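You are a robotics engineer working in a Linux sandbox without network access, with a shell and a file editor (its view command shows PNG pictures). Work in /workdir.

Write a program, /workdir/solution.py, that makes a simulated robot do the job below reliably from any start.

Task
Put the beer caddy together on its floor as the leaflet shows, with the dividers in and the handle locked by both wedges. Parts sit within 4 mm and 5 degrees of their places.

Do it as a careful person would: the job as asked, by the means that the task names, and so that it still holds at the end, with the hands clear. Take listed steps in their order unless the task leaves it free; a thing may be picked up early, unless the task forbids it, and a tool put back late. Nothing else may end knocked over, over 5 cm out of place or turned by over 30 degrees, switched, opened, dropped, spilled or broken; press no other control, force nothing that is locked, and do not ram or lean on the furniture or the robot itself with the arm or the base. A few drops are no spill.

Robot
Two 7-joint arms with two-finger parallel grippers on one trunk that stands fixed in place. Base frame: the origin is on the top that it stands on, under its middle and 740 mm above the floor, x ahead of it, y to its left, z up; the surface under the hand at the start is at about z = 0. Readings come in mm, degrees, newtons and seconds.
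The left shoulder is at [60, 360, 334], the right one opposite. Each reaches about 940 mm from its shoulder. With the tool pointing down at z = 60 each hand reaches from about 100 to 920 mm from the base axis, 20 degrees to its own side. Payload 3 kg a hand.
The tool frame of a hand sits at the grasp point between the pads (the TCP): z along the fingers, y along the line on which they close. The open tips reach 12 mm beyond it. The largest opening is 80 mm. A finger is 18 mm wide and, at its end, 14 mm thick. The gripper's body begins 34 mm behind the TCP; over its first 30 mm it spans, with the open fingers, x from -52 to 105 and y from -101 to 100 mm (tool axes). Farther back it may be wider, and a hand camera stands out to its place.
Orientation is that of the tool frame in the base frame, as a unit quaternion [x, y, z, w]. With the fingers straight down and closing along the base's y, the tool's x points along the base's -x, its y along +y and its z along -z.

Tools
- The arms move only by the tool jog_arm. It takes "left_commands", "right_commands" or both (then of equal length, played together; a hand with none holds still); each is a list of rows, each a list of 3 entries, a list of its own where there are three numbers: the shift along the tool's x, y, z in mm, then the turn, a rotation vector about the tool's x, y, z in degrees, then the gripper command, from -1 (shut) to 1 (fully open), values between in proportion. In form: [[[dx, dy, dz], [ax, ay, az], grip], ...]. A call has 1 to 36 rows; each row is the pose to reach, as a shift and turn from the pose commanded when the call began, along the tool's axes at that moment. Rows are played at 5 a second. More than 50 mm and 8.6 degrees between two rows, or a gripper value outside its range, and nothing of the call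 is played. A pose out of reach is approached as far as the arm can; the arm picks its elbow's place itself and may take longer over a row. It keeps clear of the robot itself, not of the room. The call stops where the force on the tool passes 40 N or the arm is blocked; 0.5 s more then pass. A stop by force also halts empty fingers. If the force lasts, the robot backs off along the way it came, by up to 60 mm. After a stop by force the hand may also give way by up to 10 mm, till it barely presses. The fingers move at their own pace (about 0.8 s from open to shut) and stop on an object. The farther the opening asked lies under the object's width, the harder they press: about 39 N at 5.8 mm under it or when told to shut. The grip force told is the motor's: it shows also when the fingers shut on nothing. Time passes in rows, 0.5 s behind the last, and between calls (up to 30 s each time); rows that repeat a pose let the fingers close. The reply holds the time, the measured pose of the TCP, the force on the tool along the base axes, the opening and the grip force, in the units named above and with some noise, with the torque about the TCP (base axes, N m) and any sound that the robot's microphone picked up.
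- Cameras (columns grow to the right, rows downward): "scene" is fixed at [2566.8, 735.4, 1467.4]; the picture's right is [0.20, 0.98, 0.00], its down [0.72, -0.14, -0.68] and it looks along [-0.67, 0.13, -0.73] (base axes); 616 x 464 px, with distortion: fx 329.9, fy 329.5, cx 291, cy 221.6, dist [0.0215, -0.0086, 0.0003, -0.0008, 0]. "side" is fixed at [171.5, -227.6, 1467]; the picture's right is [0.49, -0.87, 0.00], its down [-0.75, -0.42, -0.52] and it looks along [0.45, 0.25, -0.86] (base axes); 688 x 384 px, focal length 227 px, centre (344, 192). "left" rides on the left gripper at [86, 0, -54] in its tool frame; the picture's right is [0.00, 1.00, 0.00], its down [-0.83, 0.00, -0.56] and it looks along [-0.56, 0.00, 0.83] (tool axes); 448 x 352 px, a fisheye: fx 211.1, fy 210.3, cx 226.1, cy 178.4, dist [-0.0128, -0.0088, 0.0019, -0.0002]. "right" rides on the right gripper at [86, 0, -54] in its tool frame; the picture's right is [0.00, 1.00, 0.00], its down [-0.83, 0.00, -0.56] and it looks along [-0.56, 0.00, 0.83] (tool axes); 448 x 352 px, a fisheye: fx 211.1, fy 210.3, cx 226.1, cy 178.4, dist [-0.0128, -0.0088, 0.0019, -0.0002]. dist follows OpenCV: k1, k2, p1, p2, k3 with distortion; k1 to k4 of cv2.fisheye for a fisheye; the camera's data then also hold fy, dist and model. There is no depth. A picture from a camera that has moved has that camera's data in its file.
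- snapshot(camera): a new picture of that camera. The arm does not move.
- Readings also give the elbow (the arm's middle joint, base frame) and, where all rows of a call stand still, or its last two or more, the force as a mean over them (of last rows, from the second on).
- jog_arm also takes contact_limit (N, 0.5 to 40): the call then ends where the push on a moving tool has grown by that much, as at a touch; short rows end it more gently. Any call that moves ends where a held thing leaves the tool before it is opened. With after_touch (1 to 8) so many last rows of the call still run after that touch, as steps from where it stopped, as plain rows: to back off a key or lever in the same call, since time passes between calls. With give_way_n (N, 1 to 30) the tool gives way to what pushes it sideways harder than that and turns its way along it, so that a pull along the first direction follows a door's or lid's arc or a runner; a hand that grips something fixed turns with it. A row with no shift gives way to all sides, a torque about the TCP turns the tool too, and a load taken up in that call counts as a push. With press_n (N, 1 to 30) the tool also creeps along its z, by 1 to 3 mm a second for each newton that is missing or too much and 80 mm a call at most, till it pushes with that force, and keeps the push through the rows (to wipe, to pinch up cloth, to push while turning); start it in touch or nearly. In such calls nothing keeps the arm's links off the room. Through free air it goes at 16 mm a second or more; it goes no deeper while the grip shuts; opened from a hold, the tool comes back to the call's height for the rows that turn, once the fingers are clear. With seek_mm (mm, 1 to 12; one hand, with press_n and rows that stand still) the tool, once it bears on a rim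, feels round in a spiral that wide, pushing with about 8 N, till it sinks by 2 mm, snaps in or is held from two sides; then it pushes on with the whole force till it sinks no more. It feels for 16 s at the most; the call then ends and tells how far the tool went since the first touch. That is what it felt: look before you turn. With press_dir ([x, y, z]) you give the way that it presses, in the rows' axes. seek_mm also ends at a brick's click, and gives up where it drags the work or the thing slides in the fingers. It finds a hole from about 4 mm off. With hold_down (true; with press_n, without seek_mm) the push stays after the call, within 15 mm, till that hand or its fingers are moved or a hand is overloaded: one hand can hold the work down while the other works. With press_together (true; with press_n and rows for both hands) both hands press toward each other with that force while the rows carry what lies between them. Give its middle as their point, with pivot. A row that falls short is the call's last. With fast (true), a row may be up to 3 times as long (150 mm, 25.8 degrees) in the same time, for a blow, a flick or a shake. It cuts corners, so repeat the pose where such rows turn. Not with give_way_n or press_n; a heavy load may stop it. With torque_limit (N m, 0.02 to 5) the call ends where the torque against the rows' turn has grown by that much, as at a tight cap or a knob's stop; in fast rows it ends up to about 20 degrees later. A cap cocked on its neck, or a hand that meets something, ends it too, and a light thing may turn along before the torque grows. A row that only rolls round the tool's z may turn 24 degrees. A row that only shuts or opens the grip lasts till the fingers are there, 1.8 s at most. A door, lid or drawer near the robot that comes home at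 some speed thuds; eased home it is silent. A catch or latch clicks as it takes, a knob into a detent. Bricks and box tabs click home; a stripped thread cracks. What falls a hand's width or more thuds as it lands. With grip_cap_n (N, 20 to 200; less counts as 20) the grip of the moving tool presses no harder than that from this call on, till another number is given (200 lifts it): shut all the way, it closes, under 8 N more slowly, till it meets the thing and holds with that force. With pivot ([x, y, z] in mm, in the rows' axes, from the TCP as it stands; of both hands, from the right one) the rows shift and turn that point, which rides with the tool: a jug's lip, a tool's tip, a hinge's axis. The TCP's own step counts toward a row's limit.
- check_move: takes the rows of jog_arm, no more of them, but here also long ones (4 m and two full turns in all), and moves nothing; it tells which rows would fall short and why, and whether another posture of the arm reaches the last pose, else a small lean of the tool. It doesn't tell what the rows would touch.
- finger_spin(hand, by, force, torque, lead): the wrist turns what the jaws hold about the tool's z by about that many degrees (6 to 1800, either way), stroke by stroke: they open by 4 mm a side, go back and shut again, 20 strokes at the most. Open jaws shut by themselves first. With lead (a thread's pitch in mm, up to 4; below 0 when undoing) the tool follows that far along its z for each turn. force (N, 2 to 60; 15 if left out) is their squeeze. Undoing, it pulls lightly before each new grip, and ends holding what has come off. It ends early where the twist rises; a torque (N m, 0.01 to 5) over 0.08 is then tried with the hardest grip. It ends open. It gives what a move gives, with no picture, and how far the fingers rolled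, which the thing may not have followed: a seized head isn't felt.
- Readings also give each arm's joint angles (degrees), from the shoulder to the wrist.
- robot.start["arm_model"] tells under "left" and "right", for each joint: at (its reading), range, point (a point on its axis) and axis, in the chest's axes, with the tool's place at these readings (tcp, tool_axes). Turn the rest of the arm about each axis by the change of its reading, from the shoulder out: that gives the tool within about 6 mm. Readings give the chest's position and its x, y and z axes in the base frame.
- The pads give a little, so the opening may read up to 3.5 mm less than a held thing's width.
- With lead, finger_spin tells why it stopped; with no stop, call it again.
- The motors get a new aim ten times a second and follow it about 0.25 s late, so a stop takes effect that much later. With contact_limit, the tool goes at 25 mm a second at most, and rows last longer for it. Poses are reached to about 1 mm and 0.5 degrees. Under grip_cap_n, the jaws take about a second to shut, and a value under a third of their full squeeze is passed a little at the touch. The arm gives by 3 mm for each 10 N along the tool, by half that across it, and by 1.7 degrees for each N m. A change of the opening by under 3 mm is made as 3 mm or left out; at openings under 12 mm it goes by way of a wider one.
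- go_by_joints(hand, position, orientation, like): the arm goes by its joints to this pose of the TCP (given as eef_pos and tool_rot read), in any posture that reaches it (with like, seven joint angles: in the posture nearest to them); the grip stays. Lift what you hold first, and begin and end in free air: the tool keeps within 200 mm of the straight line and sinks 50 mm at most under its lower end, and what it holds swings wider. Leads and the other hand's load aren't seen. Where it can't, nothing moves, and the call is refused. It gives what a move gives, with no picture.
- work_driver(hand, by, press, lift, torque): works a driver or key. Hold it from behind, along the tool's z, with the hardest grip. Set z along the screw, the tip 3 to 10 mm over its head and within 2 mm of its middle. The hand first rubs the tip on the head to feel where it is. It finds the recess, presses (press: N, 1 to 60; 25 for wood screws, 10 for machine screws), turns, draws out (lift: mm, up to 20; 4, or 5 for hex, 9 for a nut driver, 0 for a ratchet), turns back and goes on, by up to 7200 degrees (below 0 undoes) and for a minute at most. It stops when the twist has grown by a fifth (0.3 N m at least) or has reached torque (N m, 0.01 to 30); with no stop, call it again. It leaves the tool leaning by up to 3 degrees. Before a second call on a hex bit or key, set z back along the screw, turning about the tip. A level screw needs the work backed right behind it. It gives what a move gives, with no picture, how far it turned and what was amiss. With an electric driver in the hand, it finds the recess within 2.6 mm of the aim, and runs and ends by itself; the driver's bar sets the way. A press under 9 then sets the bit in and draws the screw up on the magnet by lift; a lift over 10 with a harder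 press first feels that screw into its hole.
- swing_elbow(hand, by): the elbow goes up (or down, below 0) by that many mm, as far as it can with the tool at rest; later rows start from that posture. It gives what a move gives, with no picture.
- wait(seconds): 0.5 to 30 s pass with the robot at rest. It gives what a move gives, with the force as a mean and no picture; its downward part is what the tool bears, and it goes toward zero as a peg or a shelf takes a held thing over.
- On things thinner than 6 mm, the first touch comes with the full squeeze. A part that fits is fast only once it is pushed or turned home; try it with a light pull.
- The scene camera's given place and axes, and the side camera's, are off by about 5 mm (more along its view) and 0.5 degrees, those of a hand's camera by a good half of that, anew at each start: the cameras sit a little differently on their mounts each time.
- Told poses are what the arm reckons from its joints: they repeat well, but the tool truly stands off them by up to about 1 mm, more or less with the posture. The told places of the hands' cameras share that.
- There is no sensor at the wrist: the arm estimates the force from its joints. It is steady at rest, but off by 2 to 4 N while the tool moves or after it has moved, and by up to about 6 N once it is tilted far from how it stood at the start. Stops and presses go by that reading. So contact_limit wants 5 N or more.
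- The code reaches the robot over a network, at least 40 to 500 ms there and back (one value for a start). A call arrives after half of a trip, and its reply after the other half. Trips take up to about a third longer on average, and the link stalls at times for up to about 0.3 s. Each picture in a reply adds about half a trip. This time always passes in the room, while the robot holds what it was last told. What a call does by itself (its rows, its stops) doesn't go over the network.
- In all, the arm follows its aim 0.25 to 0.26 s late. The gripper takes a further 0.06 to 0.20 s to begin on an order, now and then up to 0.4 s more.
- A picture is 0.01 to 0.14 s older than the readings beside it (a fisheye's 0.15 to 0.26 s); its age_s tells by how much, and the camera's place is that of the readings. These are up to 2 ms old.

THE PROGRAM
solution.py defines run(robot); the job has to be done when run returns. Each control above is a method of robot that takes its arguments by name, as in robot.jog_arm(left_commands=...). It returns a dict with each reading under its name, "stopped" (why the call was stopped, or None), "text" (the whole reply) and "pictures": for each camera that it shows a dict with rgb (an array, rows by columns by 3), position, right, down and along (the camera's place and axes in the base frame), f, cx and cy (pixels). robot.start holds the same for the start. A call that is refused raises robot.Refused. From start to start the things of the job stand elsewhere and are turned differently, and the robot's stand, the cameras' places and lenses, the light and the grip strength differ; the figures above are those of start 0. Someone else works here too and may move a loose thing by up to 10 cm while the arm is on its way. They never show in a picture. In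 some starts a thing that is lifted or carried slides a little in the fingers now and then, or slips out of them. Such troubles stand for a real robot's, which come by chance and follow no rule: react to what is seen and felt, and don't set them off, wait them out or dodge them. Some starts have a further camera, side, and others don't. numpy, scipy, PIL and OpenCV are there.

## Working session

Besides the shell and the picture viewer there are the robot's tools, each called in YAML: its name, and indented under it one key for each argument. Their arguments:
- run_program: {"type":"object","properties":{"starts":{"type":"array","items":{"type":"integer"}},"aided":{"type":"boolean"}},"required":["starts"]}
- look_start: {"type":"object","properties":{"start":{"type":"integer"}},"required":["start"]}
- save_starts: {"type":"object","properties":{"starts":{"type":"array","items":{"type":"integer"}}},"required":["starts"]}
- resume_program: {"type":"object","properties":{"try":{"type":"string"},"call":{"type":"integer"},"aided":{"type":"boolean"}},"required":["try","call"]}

Start 0 reads:
clock: 0.0
left_eef_pos: [616.9, 38.7, 336.6]
left_tool_rot: [0.0, 1.0, 0.0, 0.0]
left_contact_force: [0.0, 0.0, 0.0]
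left_moment: [0.0, 0.0, 0.0]
left_grip_width: 79.9
left_finger_force: 0.1
left_joint angles: [26.0, 16.5, 4.5, 96.0, -1.4, 67.6, 30.9]
left_elbow: [208.8, 280.0, 613.9]
right_eef_pos: [413.0, -398.7, 381.7]
right_tool_rot: [0.0, 1.0, 0.0, 0.0]
right_contact_force: [0.0, 0.0, 0.0]
right_moment: [0.0, 0.0, 0.0]
right_grip_width: 79.9
right_finger_force: 0.0
right_joint angles: [-4.9, -36.7, -1.1, 145.8, -0.7, 70.9, -5.6]
right_elbow: [-61.9, -350.8, 636.9]
chest position: [-0.1, 0.1, 333.9]
chest axes: [[1.0, 0.0, 0.0], [0.0, 1.0, 0.0], [0.0, 0.0, 1.0]]
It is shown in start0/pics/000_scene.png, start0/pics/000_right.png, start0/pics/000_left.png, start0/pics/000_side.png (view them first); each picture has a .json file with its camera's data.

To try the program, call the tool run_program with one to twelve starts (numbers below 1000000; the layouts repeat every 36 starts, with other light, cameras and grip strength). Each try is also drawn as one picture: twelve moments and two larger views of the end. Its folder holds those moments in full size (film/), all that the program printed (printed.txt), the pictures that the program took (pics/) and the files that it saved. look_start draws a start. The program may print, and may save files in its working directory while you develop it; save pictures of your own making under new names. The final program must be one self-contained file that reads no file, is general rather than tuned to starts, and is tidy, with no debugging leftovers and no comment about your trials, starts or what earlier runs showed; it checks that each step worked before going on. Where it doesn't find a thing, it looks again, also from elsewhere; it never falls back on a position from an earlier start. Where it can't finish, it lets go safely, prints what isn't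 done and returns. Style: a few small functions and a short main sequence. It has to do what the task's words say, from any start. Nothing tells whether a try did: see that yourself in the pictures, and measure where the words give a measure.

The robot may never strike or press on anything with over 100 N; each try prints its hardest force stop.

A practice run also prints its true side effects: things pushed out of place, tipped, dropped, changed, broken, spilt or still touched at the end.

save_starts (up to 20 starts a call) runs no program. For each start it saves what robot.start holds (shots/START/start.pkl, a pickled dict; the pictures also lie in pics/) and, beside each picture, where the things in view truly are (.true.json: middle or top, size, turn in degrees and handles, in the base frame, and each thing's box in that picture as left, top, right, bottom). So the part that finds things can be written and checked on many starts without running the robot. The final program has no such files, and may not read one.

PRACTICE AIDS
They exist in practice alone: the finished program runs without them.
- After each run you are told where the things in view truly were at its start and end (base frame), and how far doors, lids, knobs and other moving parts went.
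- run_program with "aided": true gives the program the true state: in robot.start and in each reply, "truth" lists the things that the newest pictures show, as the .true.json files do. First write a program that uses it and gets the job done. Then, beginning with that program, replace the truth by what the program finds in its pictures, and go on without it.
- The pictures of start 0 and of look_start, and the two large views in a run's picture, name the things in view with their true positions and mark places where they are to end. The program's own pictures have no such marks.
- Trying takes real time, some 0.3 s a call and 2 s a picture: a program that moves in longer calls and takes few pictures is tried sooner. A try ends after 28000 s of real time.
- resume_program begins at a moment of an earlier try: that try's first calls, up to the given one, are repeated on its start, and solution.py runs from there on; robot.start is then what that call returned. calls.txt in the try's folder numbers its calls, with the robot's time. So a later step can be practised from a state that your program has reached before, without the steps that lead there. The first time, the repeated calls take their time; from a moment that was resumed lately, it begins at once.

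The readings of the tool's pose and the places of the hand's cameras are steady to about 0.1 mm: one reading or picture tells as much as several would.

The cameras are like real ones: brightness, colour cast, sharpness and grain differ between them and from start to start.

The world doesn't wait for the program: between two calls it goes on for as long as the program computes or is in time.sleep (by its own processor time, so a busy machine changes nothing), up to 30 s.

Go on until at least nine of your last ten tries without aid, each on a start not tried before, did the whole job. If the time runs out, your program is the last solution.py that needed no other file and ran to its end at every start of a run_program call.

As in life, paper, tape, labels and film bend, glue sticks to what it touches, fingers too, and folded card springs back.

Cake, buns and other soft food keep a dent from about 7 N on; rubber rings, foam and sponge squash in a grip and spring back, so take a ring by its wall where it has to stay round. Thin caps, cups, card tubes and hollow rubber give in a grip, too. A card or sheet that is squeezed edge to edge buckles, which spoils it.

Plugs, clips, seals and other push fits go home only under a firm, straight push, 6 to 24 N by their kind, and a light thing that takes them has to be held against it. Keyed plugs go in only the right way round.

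```bash
cd /workdir; ls -laR . | head -60; cat start0/pics/*.json; nproc; python -V
```

```text
.:
total 16
drwxr-xr-x  4 agent agent 4096 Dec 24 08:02 .
drwxr-xr-x 22 root  root  4096 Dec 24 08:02 ..
drwxr-xr-x  2 agent agent 4096 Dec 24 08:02 pics
drwxr-xr-x  3 agent agent 4096 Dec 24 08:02 start0

./pics:
total 8
drwxr-xr-x 2 agent agent 4096 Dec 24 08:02 .
drwxr-xr-x 4 agent agent 4096 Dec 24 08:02 ..

./start0:
total 12
drwxr-xr-x 3 agent agent 4096 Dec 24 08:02 .
drwxr-xr-x 4 agent agent 4096 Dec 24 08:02 ..
drwxr-xr-x 2 agent agent 4096 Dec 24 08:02 pics

./start0/pics:
total 1336
drwxr-xr-x 2 agent agent   4096 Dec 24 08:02 .
drwxr-xr-x 3 agent agent   4096 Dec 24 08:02 ..
-rw-r--r-- 1 agent agent    268 Jan  1  1970 000_left.json
-rw-r--r-- 1 agent agent 241865 Jan  1  1970 000_left.png
-rw-r--r-- 1 agent agent    272 Jan  1  1970 000_right.json
-rw-r--r-- 1 agent agent 261312 Jan  1  1970 000_right.png
-rw-r--r-- 1 agent agent    273 Jan  1  1970 000_scene.json
-rw-r--r-- 1 agent agent 412948 Jan  1  1970 000_scene.png
-rw-r--r-- 1 agent agent    196 Jan  1  1970 000_side.json
-rw-r--r-- 1 agent agent 420612 Jan  1  1970 000_side.png
{"position": [530.8, 38.4, 391.8], "right": [0.0005, 1.0, -0.0], "down": [0.8268, -0.0005, 0.5624], "along": [0.5624, -0.0004, -0.8268], "f": 211.1, "cx": 226.1, "cy": 178.4, "fy": 210.3, "dist": [-0.0128, -0.0088, 0.0019, -0.0002], "model": "fisheye", "age_s": 0.227}{"position": [326.6, -397.8, 435.7], "right": [0.0011, 1.0, -0.0008], "down": [0.8271, -0.0005, 0.5622], "along": [0.5622, -0.0013, -0.8271], "f": 211.1, "cx": 226.1, "cy": 178.4, "fy": 210.3, "dist": [-0.0128, -0.0088, 0.0019, -0.0002], "model": "fisheye", "age_s": 0.25}{"position": [2566.8, 735.4, 1467.4], "right": [0.1969, 0.9804, 0.0], "down": [0.7158, -0.1438, -0.6834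], "along": [-0.67, 0.1346, -0.7301], "f": 329.9, "cx": 291.0, "cy": 221.6, "fy": 329.5, "dist": [0.0215, -0.0086, 0.0003, -0.0008, 0], "model": "radial", "age_s": 0.084}{"position": [171.5, -227.6, 1467.0], "right": [0.4871, -0.8734, 0.0], "down": [-0.7481, -0.4172, -0.516], "along": [0.4506, 0.2513, -0.8566], "f": 227.1, "cx": 344.0, "cy": 192.0, "age_s": 0.097}2
Python 3.13.15
```

View /workdir/start0/pics/000_scene.png

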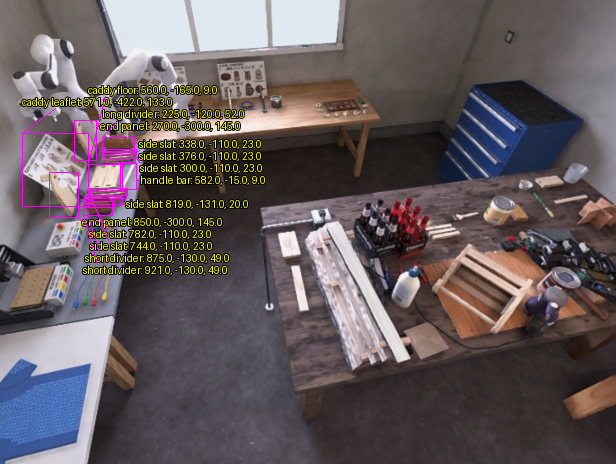

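View /workdir/start0/pics/000_right.png

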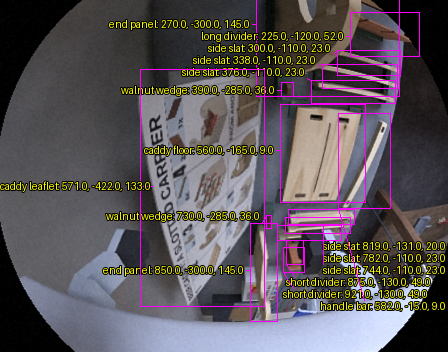

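View /workdir/start0/pics/000_left.png

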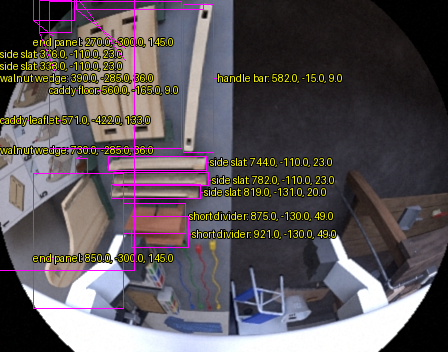

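View /workdir/start0/pics/000_side.png

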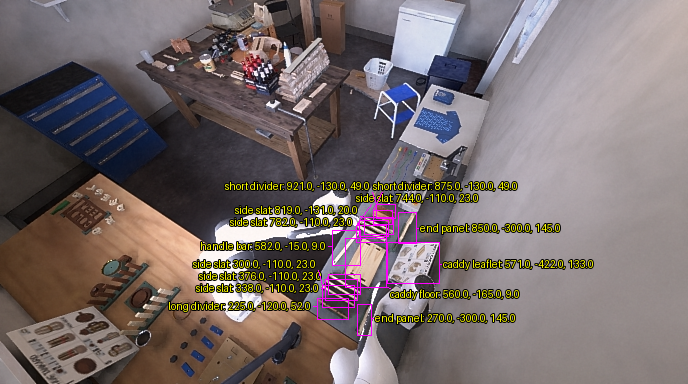

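save_starts:
  starts: [0,1,2,3,4,5,6,7,8,9,10,11,12,13,14,15,16,17,18,19]

```text
shots/0: start.pkl, pics/000_scene.true.json, pics/000_right.true.json, pics/000_left.true.json, pics/000_side.true.json
shots/1: start.pkl, pics/000_scene.true.json, pics/000_right.true.json, pics/000_left.true.json, pics/000_side.true.json
shots/2: start.pkl, pics/000_scene.true.json, pics/000_right.true.json, pics/000_left.true.json, pics/000_side.true.json
shots/3: start.pkl, pics/000_scene.true.json, pics/000_right.true.json, pics/000_left.true.json, pics/000_side.true.json
shots/4: start.pkl, pics/000_scene.true.json, pics/000_right.true.json, pics/000_left.true.json, pics/000_side.true.json
shots/5: start.pkl, pics/000_scene.true.json, pics/000_right.true.json, pics/000_left.true.json, pics/000_side.true.json
shots/6: start.pkl, pics/000_scene.true.json, pics/000_right.true.json, pics/000_left.true.json, pics/000_side.true.json
shots/7: start.pkl, pics/000_scene.true.json, pics/000_right.true.json, pics/000_left.true.json, pics/000_side.true.json
shots/8: start.pkl, pics/000_scene.true.json, pics/000_right.true.json, pics/000_left.true.json, pics/000_side.true.json
shots/9: start.pkl, pics/000_scene.true.json, pics/000_right.true.json, pics/000_left.true.json, pics/000_side.true.json
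shots/10: start.pkl, pics/000_scene.true.json, pics/000_right.true.json, pics/000_left.true.json, pics/000_side.true.json
shots/11: start.pkl, pics/000_scene.true.json, pics/000_right.true.json, pics/000_left.true.json, pics/000_side.true.json
shots/12: start.pkl, pics/000_scene.true.json, pics/000_right.true.json, pics/000_left.true.json, pics/000_side.true.json
shots/13: start.pkl, pics/000_scene.true.json, pics/000_right.true.json, pics/000_left.true.json, pics/000_side.true.json
shots/14: start.pkl, pics/000_scene.true.json, pics/000_right.true.json, pics/000_left.true.json, pics/000_side.true.json
shots/15: start.pkl, pics/000_scene.true.json, pics/000_right.true.json, pics/000_left.true.json, pics/000_side.true.json
shots/16: start.pkl, pics/000_scene.true.json, pics/000_right.true.json, pics/000_left.true.json, pics/000_side.true.json
shots/17: start.pkl, pics/000_scene.true.json, pics/000_right.true.json, pics/000_left.true.json, pics/000_side.true.json
shots/18: start.pkl, pics/000_scene.true.json, pics/000_right.true.json, pics/000_left.true.json, pics/000_side.true.json
shots/19: start.pkl, pics/000_scene.true.json, pics/000_right.true.json, pics/000_left.true.json, pics/000_side.true.json
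```

look_start:
  start: 1

```text
clock: 0.0
left_eef_pos: [614.0, -31.6, 299.0]
left_tool_rot: [0.0, 1.0, 0.0, 0.0]
left_contact_force: [0.0, 0.0, 0.0]
left_moment: [0.0, 0.0, 0.0]
left_grip_width: 80.1
left_finger_force: 0.1
left_joint angles: [31.1, 24.6, 5.0, 89.6, -2.3, 65.9, 36.6]
left_elbow: [233.0, 247.1, 587.1]
right_eef_pos: [318.1, -365.9, 365.2]
right_tool_rot: [0.0, 1.0, 0.0, 0.0]
right_contact_force: [0.0, 0.0, 0.0]
right_moment: [0.0, 0.0, 0.0]
right_grip_width: 80.1
right_finger_force: 0.0
right_joint angles: [4.1, -57.8, -4.4, 159.8, -3.7, 78.0, 2.5]
right_elbow: [-161.9, -382.1, 571.9]
chest position: [0.0, -0.1, 334.0]
chest axes: [[1.0, -0.0002, 0.0], [0.0002, 1.0, 0.0], [0.0, 0.0, 1.0]]
pictures: runs/002_start1/pics/000_scene.png, runs/002_start1/pics/000_right.png, runs/002_start1/pics/000_left.png, runs/002_start1/pics/000_side.png
```

```bash
cd /workdir; cat shots/0/pics/000_right.true.json; echo; python -c "
import pickle
d=pickle.load(open('shots/0/start.pkl','rb'))
for k,v in d.items():
    if k!='pictures': print(k,v)
for k,v in d['pictures'].items(): print(k,{a:(b if a!='rgb' else b.shape) for a,b in v.items()})
"; ls shots/0/pics
```

```text
{"time_s": 0.0, "things": [{"name": "end panel", "centre": [850.0, -300.0, 145.0], "size": [12.0, 166.0, 284.0], "yaw": 90.0, "tilt": 0, "foot_top_z": [3.0, 287.0], "box": [250, 223, 277, 321]}, {"name": "side slat", "centre": [819.0, -131.0, 20.0], "size": [215.0, 9.0, 38.0], "yaw": -90.0, "tilt": 0, "foot_top_z": [0.0, 40.0], "box": [277, 225, 341, 240]}, {"name": "side slat", "centre": [782.0, -110.0, 23.0], "size": [215.0, 9.0, 38.0], "yaw": -90.0, "tilt": 0, "foot_top_z": [4.0, 42.0], "box": [285, 217, 350, 233]}, {"name": "side slat", "centre": [744.0, -110.0, 23.0], "size": [215.0, 9.0, 38.0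], "yaw": -90.0, "tilt": 0, "foot_top_z": [4.0, 42.0], "box": [288, 209, 354, 224]}, {"name": "short divider", "centre": [875.0, -130.0, 49.0], "size": [132.0, 5.0, 90.0], "yaw": -90.0, "tilt": 0, "foot_top_z": [4.0, 94.0], "box": [286, 240, 303, 264]}, {"name": "walnut wedge", "centre": [730.0, -285.0, 36.0], "size": [21.0, 8.0, 64.0], "yaw": 0.0, "tilt": 0, "foot_top_z": [4.0, 68.0], "box": [266, 215, 271, 228]}, {"name": "end panel", "centre": [270.0, -300.0, 145.0], "size": [12.0, 166.0, 284.0], "yaw": 90.0, "tilt": 0, "foot_top_z": [3.0, 287.0], "box": [256, -43, 399, 96]}, {"name": "side slat", "centre": [376.0, -110.0, 23.0], "size": [215.0, 9.0, 38.0], "yaw": -90.0, "tilt": 0, "foot_top_z": [4.0, 42.0], "box": [311, 80, 395, 103]}, {"name": "side slat", "centre": [338.0, -110.0, 23.0], "size": [215.0, 9.0, 38.0], "yaw": -90.0, "tilt": 0, "foot_top_z": [4.0, 42.0], "box": [322, 64, 397, 88]}, {"name": "side slat", "centre": [300.0, -110.0, 23.0], "size": [215.0, 9.0, 38.0], "yaw": -90.0, "tilt": 0, "foot_top_z": [4.0, 42.0], "box": [337, 50, 400, 75]}, {"name": "short divider", "centre": [921.0, -130.0, 49.0], "size": [132.0, 5.0, 90.0], "yaw": -90.0, "tilt": 0, "foot_top_z": [4.0, 94.0], "box": [283, 247, 304, 272]}, {"name": "walnut wedge", "centre": [390.0, -285.0, 36.0], "size": [21.0, 8.0, 64.0], "yaw": -180.0, "tilt": 0, "foot_top_z": [4.0, 68.0], "box": [281, 82, 293, 96]}, {"name": "long divider", "centre": [225.0, -120.0, 52.0], "size": [195.0, 5.0, 96.0], "yaw": -90.0, "tilt": 0, "foot_top_z": [4.0, 100.0], "box": [350, 12, 419, 56]}, {"name": "handle bar", "centre": [582.0, -15.0, 9.0], "size": [282.0, 20.0, 18.0], "yaw": 171.0, "tilt": 0, "foot_top_z": [0.0, 18.0], "box": [338, 113, 390, 208]}, {"name": "caddy leaflet", "centre": [571.0, -422.0, 133.0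], "size": [420.0, 193.0, 265.0], "yaw": 179.0, "tilt": 0, "foot_top_z": [0.0, 265.0], "box": [140, 69, 264, 306]}, {"name": "caddy floor", "centre": [560.0, -165.0, 9.0], "size": [256.0, 166.0, 18.0], "yaw": 180.0, "tilt": 0, "foot_top_z": [0.0, 18.0], "box": [280, 104, 365, 202]}]}
stopped None
text clock: 0.0
left_eef_pos: [616.9, 38.7, 336.6]
left_tool_rot: [0.0, 1.0, 0.0, 0.0]
left_contact_force: [0.0, 0.0, 0.0]
left_moment: [0.0, 0.0, 0.0]
left_grip_width: 79.9
left_finger_force: 0.1
left_joint angles: [26.0, 16.5, 4.5, 96.0, -1.4, 67.6, 30.9]
left_elbow: [208.8, 280.0, 613.9]
right_eef_pos: [413.0, -398.7, 381.7]
right_tool_rot: [0.0, 1.0, 0.0, 0.0]
right_contact_force: [0.0, 0.0, 0.0]
right_moment: [0.0, 0.0, 0.0]
right_grip_width: 79.9
right_finger_force: 0.0
right_joint angles: [-4.9, -36.7, -1.1, 145.8, -0.7, 70.9, -5.6]
right_elbow: [-61.9, -350.8, 636.9]
chest position: [-0.1, 0.1, 333.9]
chest axes: [[1.0, 0.0, 0.0], [0.0, 1.0, 0.0], [0.0, 0.0, 1.0]]
clock 0.0
left_eef_pos [616.9, 38.7, 336.6]
left_tool_rot [0.0, 1.0, 0.0, 0.0]
left_contact_force [0.0, 0.0, 0.0]
left_moment [0.0, 0.0, 0.0]
left_grip_width 79.9
left_finger_force 0.1
left_joint angles [26.0, 16.5, 4.5, 96.0, -1.4, 67.6, 30.9]
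left_elbow [208.8, 280.0, 613.9]
right_eef_pos [413.0, -398.7, 381.7]
right_tool_rot [0.0, 1.0, 0.0, 0.0]
right_contact_force [0.0, 0.0, 0.0]
right_moment [0.0, 0.0, 0.0]
right_grip_width 79.9
right_finger_force 0.0
right_joint angles [-4.9, -36.7, -1.1, 145.8, -0.7, 70.9, -5.6]
right_elbow [-61.9, -350.8, 636.9]
chest position [-0.1, 0.1, 333.9]
chest axes [[1.0, 0.0, 0.0], [0.0, 1.0, 0.0], [0.0, 0.0, 1.0]]
arm_model {'left': {'at': [25.98, 16.46, 4.54, 96.01, -1.4, 67.59, 30.88], 'range': [[-164.0, 164.0], [-99.0, 99.0], [-164.0, 164.0], [6.0, 174.0], [-164.0, 164.0], [-33.0, 179.0], [-209.0, 119.0]], 'point': [[60.0, 360.0, 0.0], [60.0, 360.0, 0.0], [140.5, 320.8, 303.1], [208.5, 280.4, 279.8], [541.3, 83.8, 209.6], [541.3, 83.8, 209.6], [616.8, 38.7, 102.6]], 'axis': [[0.0, 0.0, -1.0], [0.438, 0.899, 0.0], [-0.2547, 0.1241, -0.959], [0.5049, 0.8629, -0.0224], [-0.7936, 0.4743, 0.3812], [0.5131, 0.8584, 0.0002], [-0.0001, -0.0001, 1.0]], 'slides': [False, False, False, False, False, False, False], 'tcp': [616.8, 38.7, 2.6], 'tool_axes': [[-1.0, -0.0003, -0.0001], [-0.0003, 1.0, 0.0001], [0.0001, 0.0001, -1.0]]}, 'right': {'at': [-4.91, -36.71, -1.12, 145.84, -0.73, 70.88, -5.57], 'range': [[-164.0, 164.0], [-99.0, 99.0], [-164.0, 164.0], [6.0, 174.0], [-164.0, 164.0], [-33.0, 179.0], [-209.0, 119.0]], 'point': [[60.0, -360.0, 0.0], [60.0, -360.0, 0.0], [-128.2, -343.8, 253.3], [-62.5, -351.1, 302.7], [325.4, -390.0, 254.8], [325.4, -390.0, 254.8], [413.0, -398.6, 147.8]], 'axis': [[0.0, 0.0, 1.0], [0.0857, 0.9963, 0.0], [-0.5956, 0.0512, 0.8016], [0.1013, 0.9948, 0.0117], [0.9403, -0.0919, -0.3277], [0.0972, 0.9953, -0.0003], [-0.0002, -0.0003, -1.0]], 'slides': [False, False, False, False, False, False, False], 'tcp': [412.9, -398.6, 47.8], 'tool_axes': [[-1.0, 0.0,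 0.0002], [0.0, 1.0, -0.0003], [-0.0002, -0.0003, -1.0]]}}
scene {'position': array([2566.8,  735.4, 1467.4]), 'right': array([0.1969, 0.9804, 0.    ]), 'down': array([ 0.7158, -0.1438, -0.6834]), 'along': array([-0.67  ,  0.1346, -0.7301]), 'f': 329.9, 'cx': 291.0, 'cy': 221.6, 'fy': 329.5, 'dist': array([ 0.0215, -0.0086,  0.0003, -0.0008,  0.    ]), 'model': 'radial', 'age_s': 0.084, 'rgb': (464, 616, 3)}
right {'position': array([ 326.6, -397.8,  435.7]), 'right': array([ 1.1e-03,  1.0e+00, -8.0e-04]), 'down': array([ 8.271e-01, -5.000e-04,  5.622e-01]), 'along': array([ 0.5622, -0.0013, -0.8271]), 'f': 211.1, 'cx': 226.1, 'cy': 178.4, 'fy': 210.3, 'dist': array([-0.0128, -0.0088,  0.0019, -0.0002]), 'model': 'fisheye', 'age_s': 0.25, 'rgb': (352, 448, 3)}
left {'position': array([530.8,  38.4, 391.8]), 'right': array([ 5.e-04,  1.e+00, -0.e+00]), 'down': array([ 8.268e-01, -5.000e-04,  5.624e-01]), 'along': array([ 5.624e-01, -4.000e-04, -8.268e-01]), 'f': 211.1, 'cx': 226.1, 'cy': 178.4, 'fy': 210.3, 'dist': array([-0.0128, -0.0088,  0.0019, -0.0002]), 'model': 'fisheye', 'age_s': 0.227, 'rgb': (352, 448, 3)}
side {'position': array([ 171.5, -227.6, 1467. ]), 'right': array([ 0.4871, -0.8734,  0.    ]), 'down': array([-0.7481, -0.4172, -0.516 ]), 'along': array([ 0.4506,  0.2513, -0.8566]), 'f': 227.1, 'cx': 344.0, 'cy': 192.0, 'age_s': 0.097, 'rgb': (384, 688, 3)}
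000_left.json
000_left.png
000_left.true.json
000_right.json
000_right.png
000_right.true.json
000_scene.json
000_scene.png
000_scene.true.json
000_side.json
000_side.png
000_side.true.json
```

save_starts:
  starts: [20,21,22,23,24,25,26,27,28,29,30,31,32,33,34,35]

```text
shots/20: start.pkl, pics/000_scene.true.json, pics/000_right.true.json, pics/000_left.true.json, pics/000_side.true.json
shots/21: start.pkl, pics/000_scene.true.json, pics/000_right.true.json, pics/000_left.true.json, pics/000_side.true.json
shots/22: start.pkl, pics/000_scene.true.json, pics/000_right.true.json, pics/000_left.true.json, pics/000_side.true.json
shots/23: start.pkl, pics/000_scene.true.json, pics/000_right.true.json, pics/000_left.true.json, pics/000_side.true.json
shots/24: start.pkl, pics/000_scene.true.json, pics/000_right.true.json, pics/000_left.true.json, pics/000_side.true.json
shots/25: start.pkl, pics/000_scene.true.json, pics/000_right.true.json, pics/000_left.true.json, pics/000_side.true.json
shots/26: start.pkl, pics/000_scene.true.json, pics/000_right.true.json, pics/000_left.true.json, pics/000_side.true.json
shots/27: start.pkl, pics/000_scene.true.json, pics/000_right.true.json, pics/000_left.true.json, pics/000_side.true.json
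shots/28: start.pkl, pics/000_scene.true.json, pics/000_right.true.json, pics/000_left.true.json, pics/000_side.true.json
shots/29: start.pkl, pics/000_scene.true.json, pics/000_right.true.json, pics/000_left.true.json, pics/000_side.true.json
shots/30: start.pkl, pics/000_scene.true.json, pics/000_right.true.json, pics/000_left.true.json, pics/000_side.true.json
shots/31: start.pkl, pics/000_scene.true.json, pics/000_right.true.json, pics/000_left.true.json, pics/000_side.true.json
shots/32: start.pkl, pics/000_scene.true.json, pics/000_right.true.json, pics/000_left.true.json, pics/000_side.true.json
shots/33: start.pkl, pics/000_scene.true.json, pics/000_right.true.json, pics/000_left.true.json, pics/000_side.true.json
shots/34: start.pkl, pics/000_scene.true.json, pics/000_right.true.json, pics/000_left.true.json, pics/000_side.true.json
shots/35: start.pkl, pics/000_scene.true.json, pics/000_right.true.json, pics/000_left.true.json, pics/000_side.true.json
```

```bash
cd /workdir; cat > tr.py <<'E'
import json,glob,pickle
def truth(s):
    T={}
    for f in glob.glob(f'shots/{s}/pics/*.true.json'):
        for t in json.load(open(f))['things']:
            T[(t['name'],tuple(t['centre']))]=t
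    return [T[k] for k in sorted(T)]
if __name__=='__main__':
  import sys
  for s in map(int,sys.argv[1:]):
    d=pickle.load(open(f'shots/{s}/start.pkl','rb'))
    print('==',s,d['left_eef_pos'],d['right_eef_pos'],d['chest position'],list(d['pictures']))
    for t in truth(s): print('  ',t['name'],t['centre'],t['size'],t['yaw'],t['tilt'],t['foot_top_z'],{k:v for k,v in t.items() if k not in('name','centre','size','yaw','tilt','foot_top_z','box')} or '')
E
python tr.py 1 2 3 4
```

```text
== 1 [614.0, -31.6, 299.0] [318.1, -365.9, 365.2] [0.0, -0.1, 334.0] ['scene', 'right', 'left', 'side']
   caddy floor [560.0, -165.0, 9.0] [256.0, 166.0, 18.0] 180.0 0 [0.0, 18.0] 
   caddy leaflet [578.0, -431.0, 133.0] [420.0, 193.0, 265.0] 177.0 0 [0.0, 265.0] 
   end panel [270.0, -300.0, 145.0] [12.0, 166.0, 284.0] 90.0 0 [3.0, 287.0] 
   end panel [850.0, -300.0, 145.0] [12.0, 166.0, 284.0] 90.0 0 [3.0, 287.0] 
   handle bar [555.0, -21.0, 9.0] [282.0, 20.0, 18.0] 174.0 0 [0.0, 18.0] 
   long divider [225.0, -120.0, 52.0] [195.0, 5.0, 96.0] -90.0 0 [4.0, 100.0] 
   short divider [875.0, -130.0, 49.0] [132.0, 5.0, 90.0] -90.0 0 [4.0, 94.0] 
   short divider [921.0, -130.0, 49.0] [132.0, 5.0, 90.0] -90.0 0 [4.0, 94.0] 
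   side slat [261.0, -166.0, 19.0] [215.0, 9.0, 38.0] -93.0 0 [0.0, 38.0] 
   side slat [338.0, -110.0, 23.0] [215.0, 9.0, 38.0] -90.0 0 [4.0, 42.0] 
   side slat [376.0, -110.0, 23.0] [215.0, 9.0, 38.0] -90.0 0 [4.0, 42.0] 
   side slat [744.0, -110.0, 23.0] [215.0, 9.0, 38.0] -90.0 0 [4.0, 42.0] 
   side slat [782.0, -110.0, 23.0] [215.0, 9.0, 38.0] -90.0 0 [4.0, 42.0] 
   side slat [820.0, -110.0, 23.0] [215.0, 9.0, 38.0] -90.0 0 [4.0, 42.0] 
   walnut wedge [389.0, -285.0, 36.0] [21.0, 8.0, 64.0] 180.0 0 [4.0, 68.0] 
   walnut wedge [730.0, -285.0, 36.0] [21.0, 8.0, 64.0] 0.0 0 [4.0, 68.0] 
== 2 [556.6, 59.4, 336.4] [537.0, -419.0, 368.4] [0.1, -0.1, 333.9] ['scene', 'right', 'left', 'side']
   caddy floor [560.0, -165.0, 9.0] [256.0, 166.0, 18.0] 180.0 0 [0.0, 18.0] 
   caddy leaflet [578.0, -424.0, 133.0] [420.0, 193.0, 265.0] -179.0 0 [0.0, 265.0] 
   end panel [270.0, -300.0, 145.0] [12.0, 166.0, 284.0] 90.0 0 [3.0, 287.0] 
   end panel [850.0, -300.0, 145.0] [12.0, 166.0, 284.0] 90.0 0 [3.0, 287.0] 
   handle bar [557.0, -29.0, 9.0] [282.0, 20.0, 18.0] -176.0 0 [0.0, 18.0] 
   long divider [225.0, -120.0, 52.0] [195.0, 5.0, 96.0] -90.0 0 [4.0, 100.0] 
   short divider [875.0, -130.0, 49.0] [132.0, 5.0, 90.0] -90.0 0 [4.0, 94.0] 
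   short divider [921.0, -130.0, 49.0] [132.0, 5.0, 90.0] -90.0 0 [4.0, 94.0] 
   side slat [300.0, -110.0, 23.0] [215.0, 9.0, 38.0] -90.0 0 [4.0, 42.0] 
   side slat [338.0, -110.0, 23.0] [215.0, 9.0, 38.0] -90.0 0 [4.0, 42.0] 
   side slat [376.0, -110.0, 23.0] [215.0, 9.0, 38.0] -90.0 0 [4.0, 42.0] 
   side slat [744.0, -110.0, 23.0] [215.0, 9.0, 38.0] -90.0 0 [4.0, 42.0] 
   side slat [782.0, -110.0, 23.0] [215.0, 9.0, 38.0] -90.0 0 [4.0, 42.0] 
   side slat [820.0, -110.0, 23.0] [215.0, 9.0, 38.0] -90.0 0 [4.0, 42.0] 
   walnut wedge [389.0, -285.0, 36.0] [21.0, 8.0, 64.0] 180.0 0 [4.0, 68.0] 
   walnut wedge [730.0, -285.0, 36.0] [21.0, 8.0, 64.0] 0.0 0 [4.0, 68.0] 
== 3 [541.5, 49.8, 358.6] [347.1, -396.6, 389.0] [0.0, -0.0, 333.8] ['scene', 'right', 'left', 'side']
   caddy floor [560.0, -165.0, 9.0] [256.0, 166.0, 18.0] 180.0 0 [0.0, 18.0] 
   caddy leaflet [572.0, -437.0, 133.0] [420.0, 193.0, 265.0] 180.0 0 [0.0, 265.0] 
   end panel [270.0, -300.0, 145.0] [12.0, 166.0, 284.0] 90.0 0 [3.0, 287.0] 
   end panel [850.0, -300.0, 145.0] [12.0, 166.0, 284.0] 90.0 0 [3.0, 287.0] 
   handle bar [583.0, 8.0, 9.0] [282.0, 20.0, 18.0] -177.0 0 [0.0, 18.0] 
   long divider [225.0, -120.0, 52.0] [195.0, 5.0, 96.0] -90.0 0 [4.0, 100.0] 
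   short divider [875.0, -130.0, 49.0] [132.0, 5.0, 90.0] -90.0 0 [4.0, 94.0] 
   short divider [921.0, -130.0, 49.0] [132.0, 5.0, 90.0] -90.0 0 [4.0, 94.0] 
   side slat [265.0, -93.0, 19.0] [215.0, 9.0, 38.0] -89.0 0 [0.0, 38.0] 
   side slat [338.0, -110.0, 23.0] [215.0, 9.0, 38.0] -90.0 0 [4.0, 42.0] 
   side slat [376.0, -110.0, 23.0] [215.0, 9.0, 38.0] -90.0 0 [4.0, 42.0] 
   side slat [744.0, -110.0, 23.0] [215.0, 9.0, 38.0] -90.0 0 [4.0, 42.0] 
   side slat [782.0, -110.0, 23.0] [215.0, 9.0, 38.0] -90.0 0 [4.0, 42.0] 
   side slat [820.0, -110.0, 23.0] [215.0, 9.0, 38.0] -90.0 0 [4.0, 42.0] 
   walnut wedge [389.0, -285.0, 36.0] [21.0, 8.0, 64.0] 180.0 0 [4.0, 68.0] 
   walnut wedge [730.0, -285.0, 36.0] [21.0, 8.0, 64.0] 0.0 0 [4.0, 68.0] 
== 4 [485.1, -6.1, 306.7] [378.6, -412.9, 338.4] [-0.0, -0.1, 333.9] ['scene', 'right', 'left', 'side']
   caddy floor [560.0, -165.0, 9.0] [256.0, 166.0, 18.0] 180.0 0 [0.0, 18.0] 
   caddy leaflet [583.0, -428.0, 133.0] [420.0, 193.0, 265.0] 179.0 0 [0.0, 265.0] 
   end panel [270.0, -300.0, 145.0] [12.0, 166.0, 284.0] 90.0 0 [3.0, 287.0] 
   end panel [850.0, -300.0, 145.0] [12.0, 166.0, 284.0] 90.0 0 [3.0, 287.0] 
   handle bar [556.0, -22.0, 9.0] [282.0, 20.0, 18.0] -175.0 0 [0.0, 18.0] 
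   long divider [225.0, -120.0, 52.0] [195.0, 5.0, 96.0] -90.0 0 [4.0, 100.0] 
   short divider [875.0, -130.0, 49.0] [132.0, 5.0, 90.0] -90.0 0 [4.0, 94.0] 
   short divider [921.0, -130.0, 49.0] [132.0, 5.0, 90.0] -90.0 0 [4.0, 94.0] 
   side slat [300.0, -110.0, 23.0] [215.0, 9.0, 38.0] -90.0 0 [4.0, 42.0] 
   side slat [338.0, -110.0, 23.0] [215.0, 9.0, 38.0] -90.0 0 [4.0, 42.0] 
   side slat [376.0, -110.0, 23.0] [215.0, 9.0, 38.0] -90.0 0 [4.0, 42.0] 
   side slat [744.0, -110.0, 23.0] [215.0, 9.0, 38.0] -90.0 0 [4.0, 42.0] 
   side slat [782.0, -110.0, 23.0] [215.0, 9.0, 38.0] -90.0 0 [4.0, 42.0] 
   side slat [820.0, -110.0, 23.0] [215.0, 9.0, 38.0] -90.0 0 [4.0, 42.0] 
   walnut wedge [390.0, -285.0, 36.0] [21.0, 8.0, 64.0] -180.0 0 [4.0, 68.0] 
   walnut wedge [730.0, -285.0, 36.0] [21.0, 8.0, 64.0] 0.0 0 [4.0, 68.0] 
```

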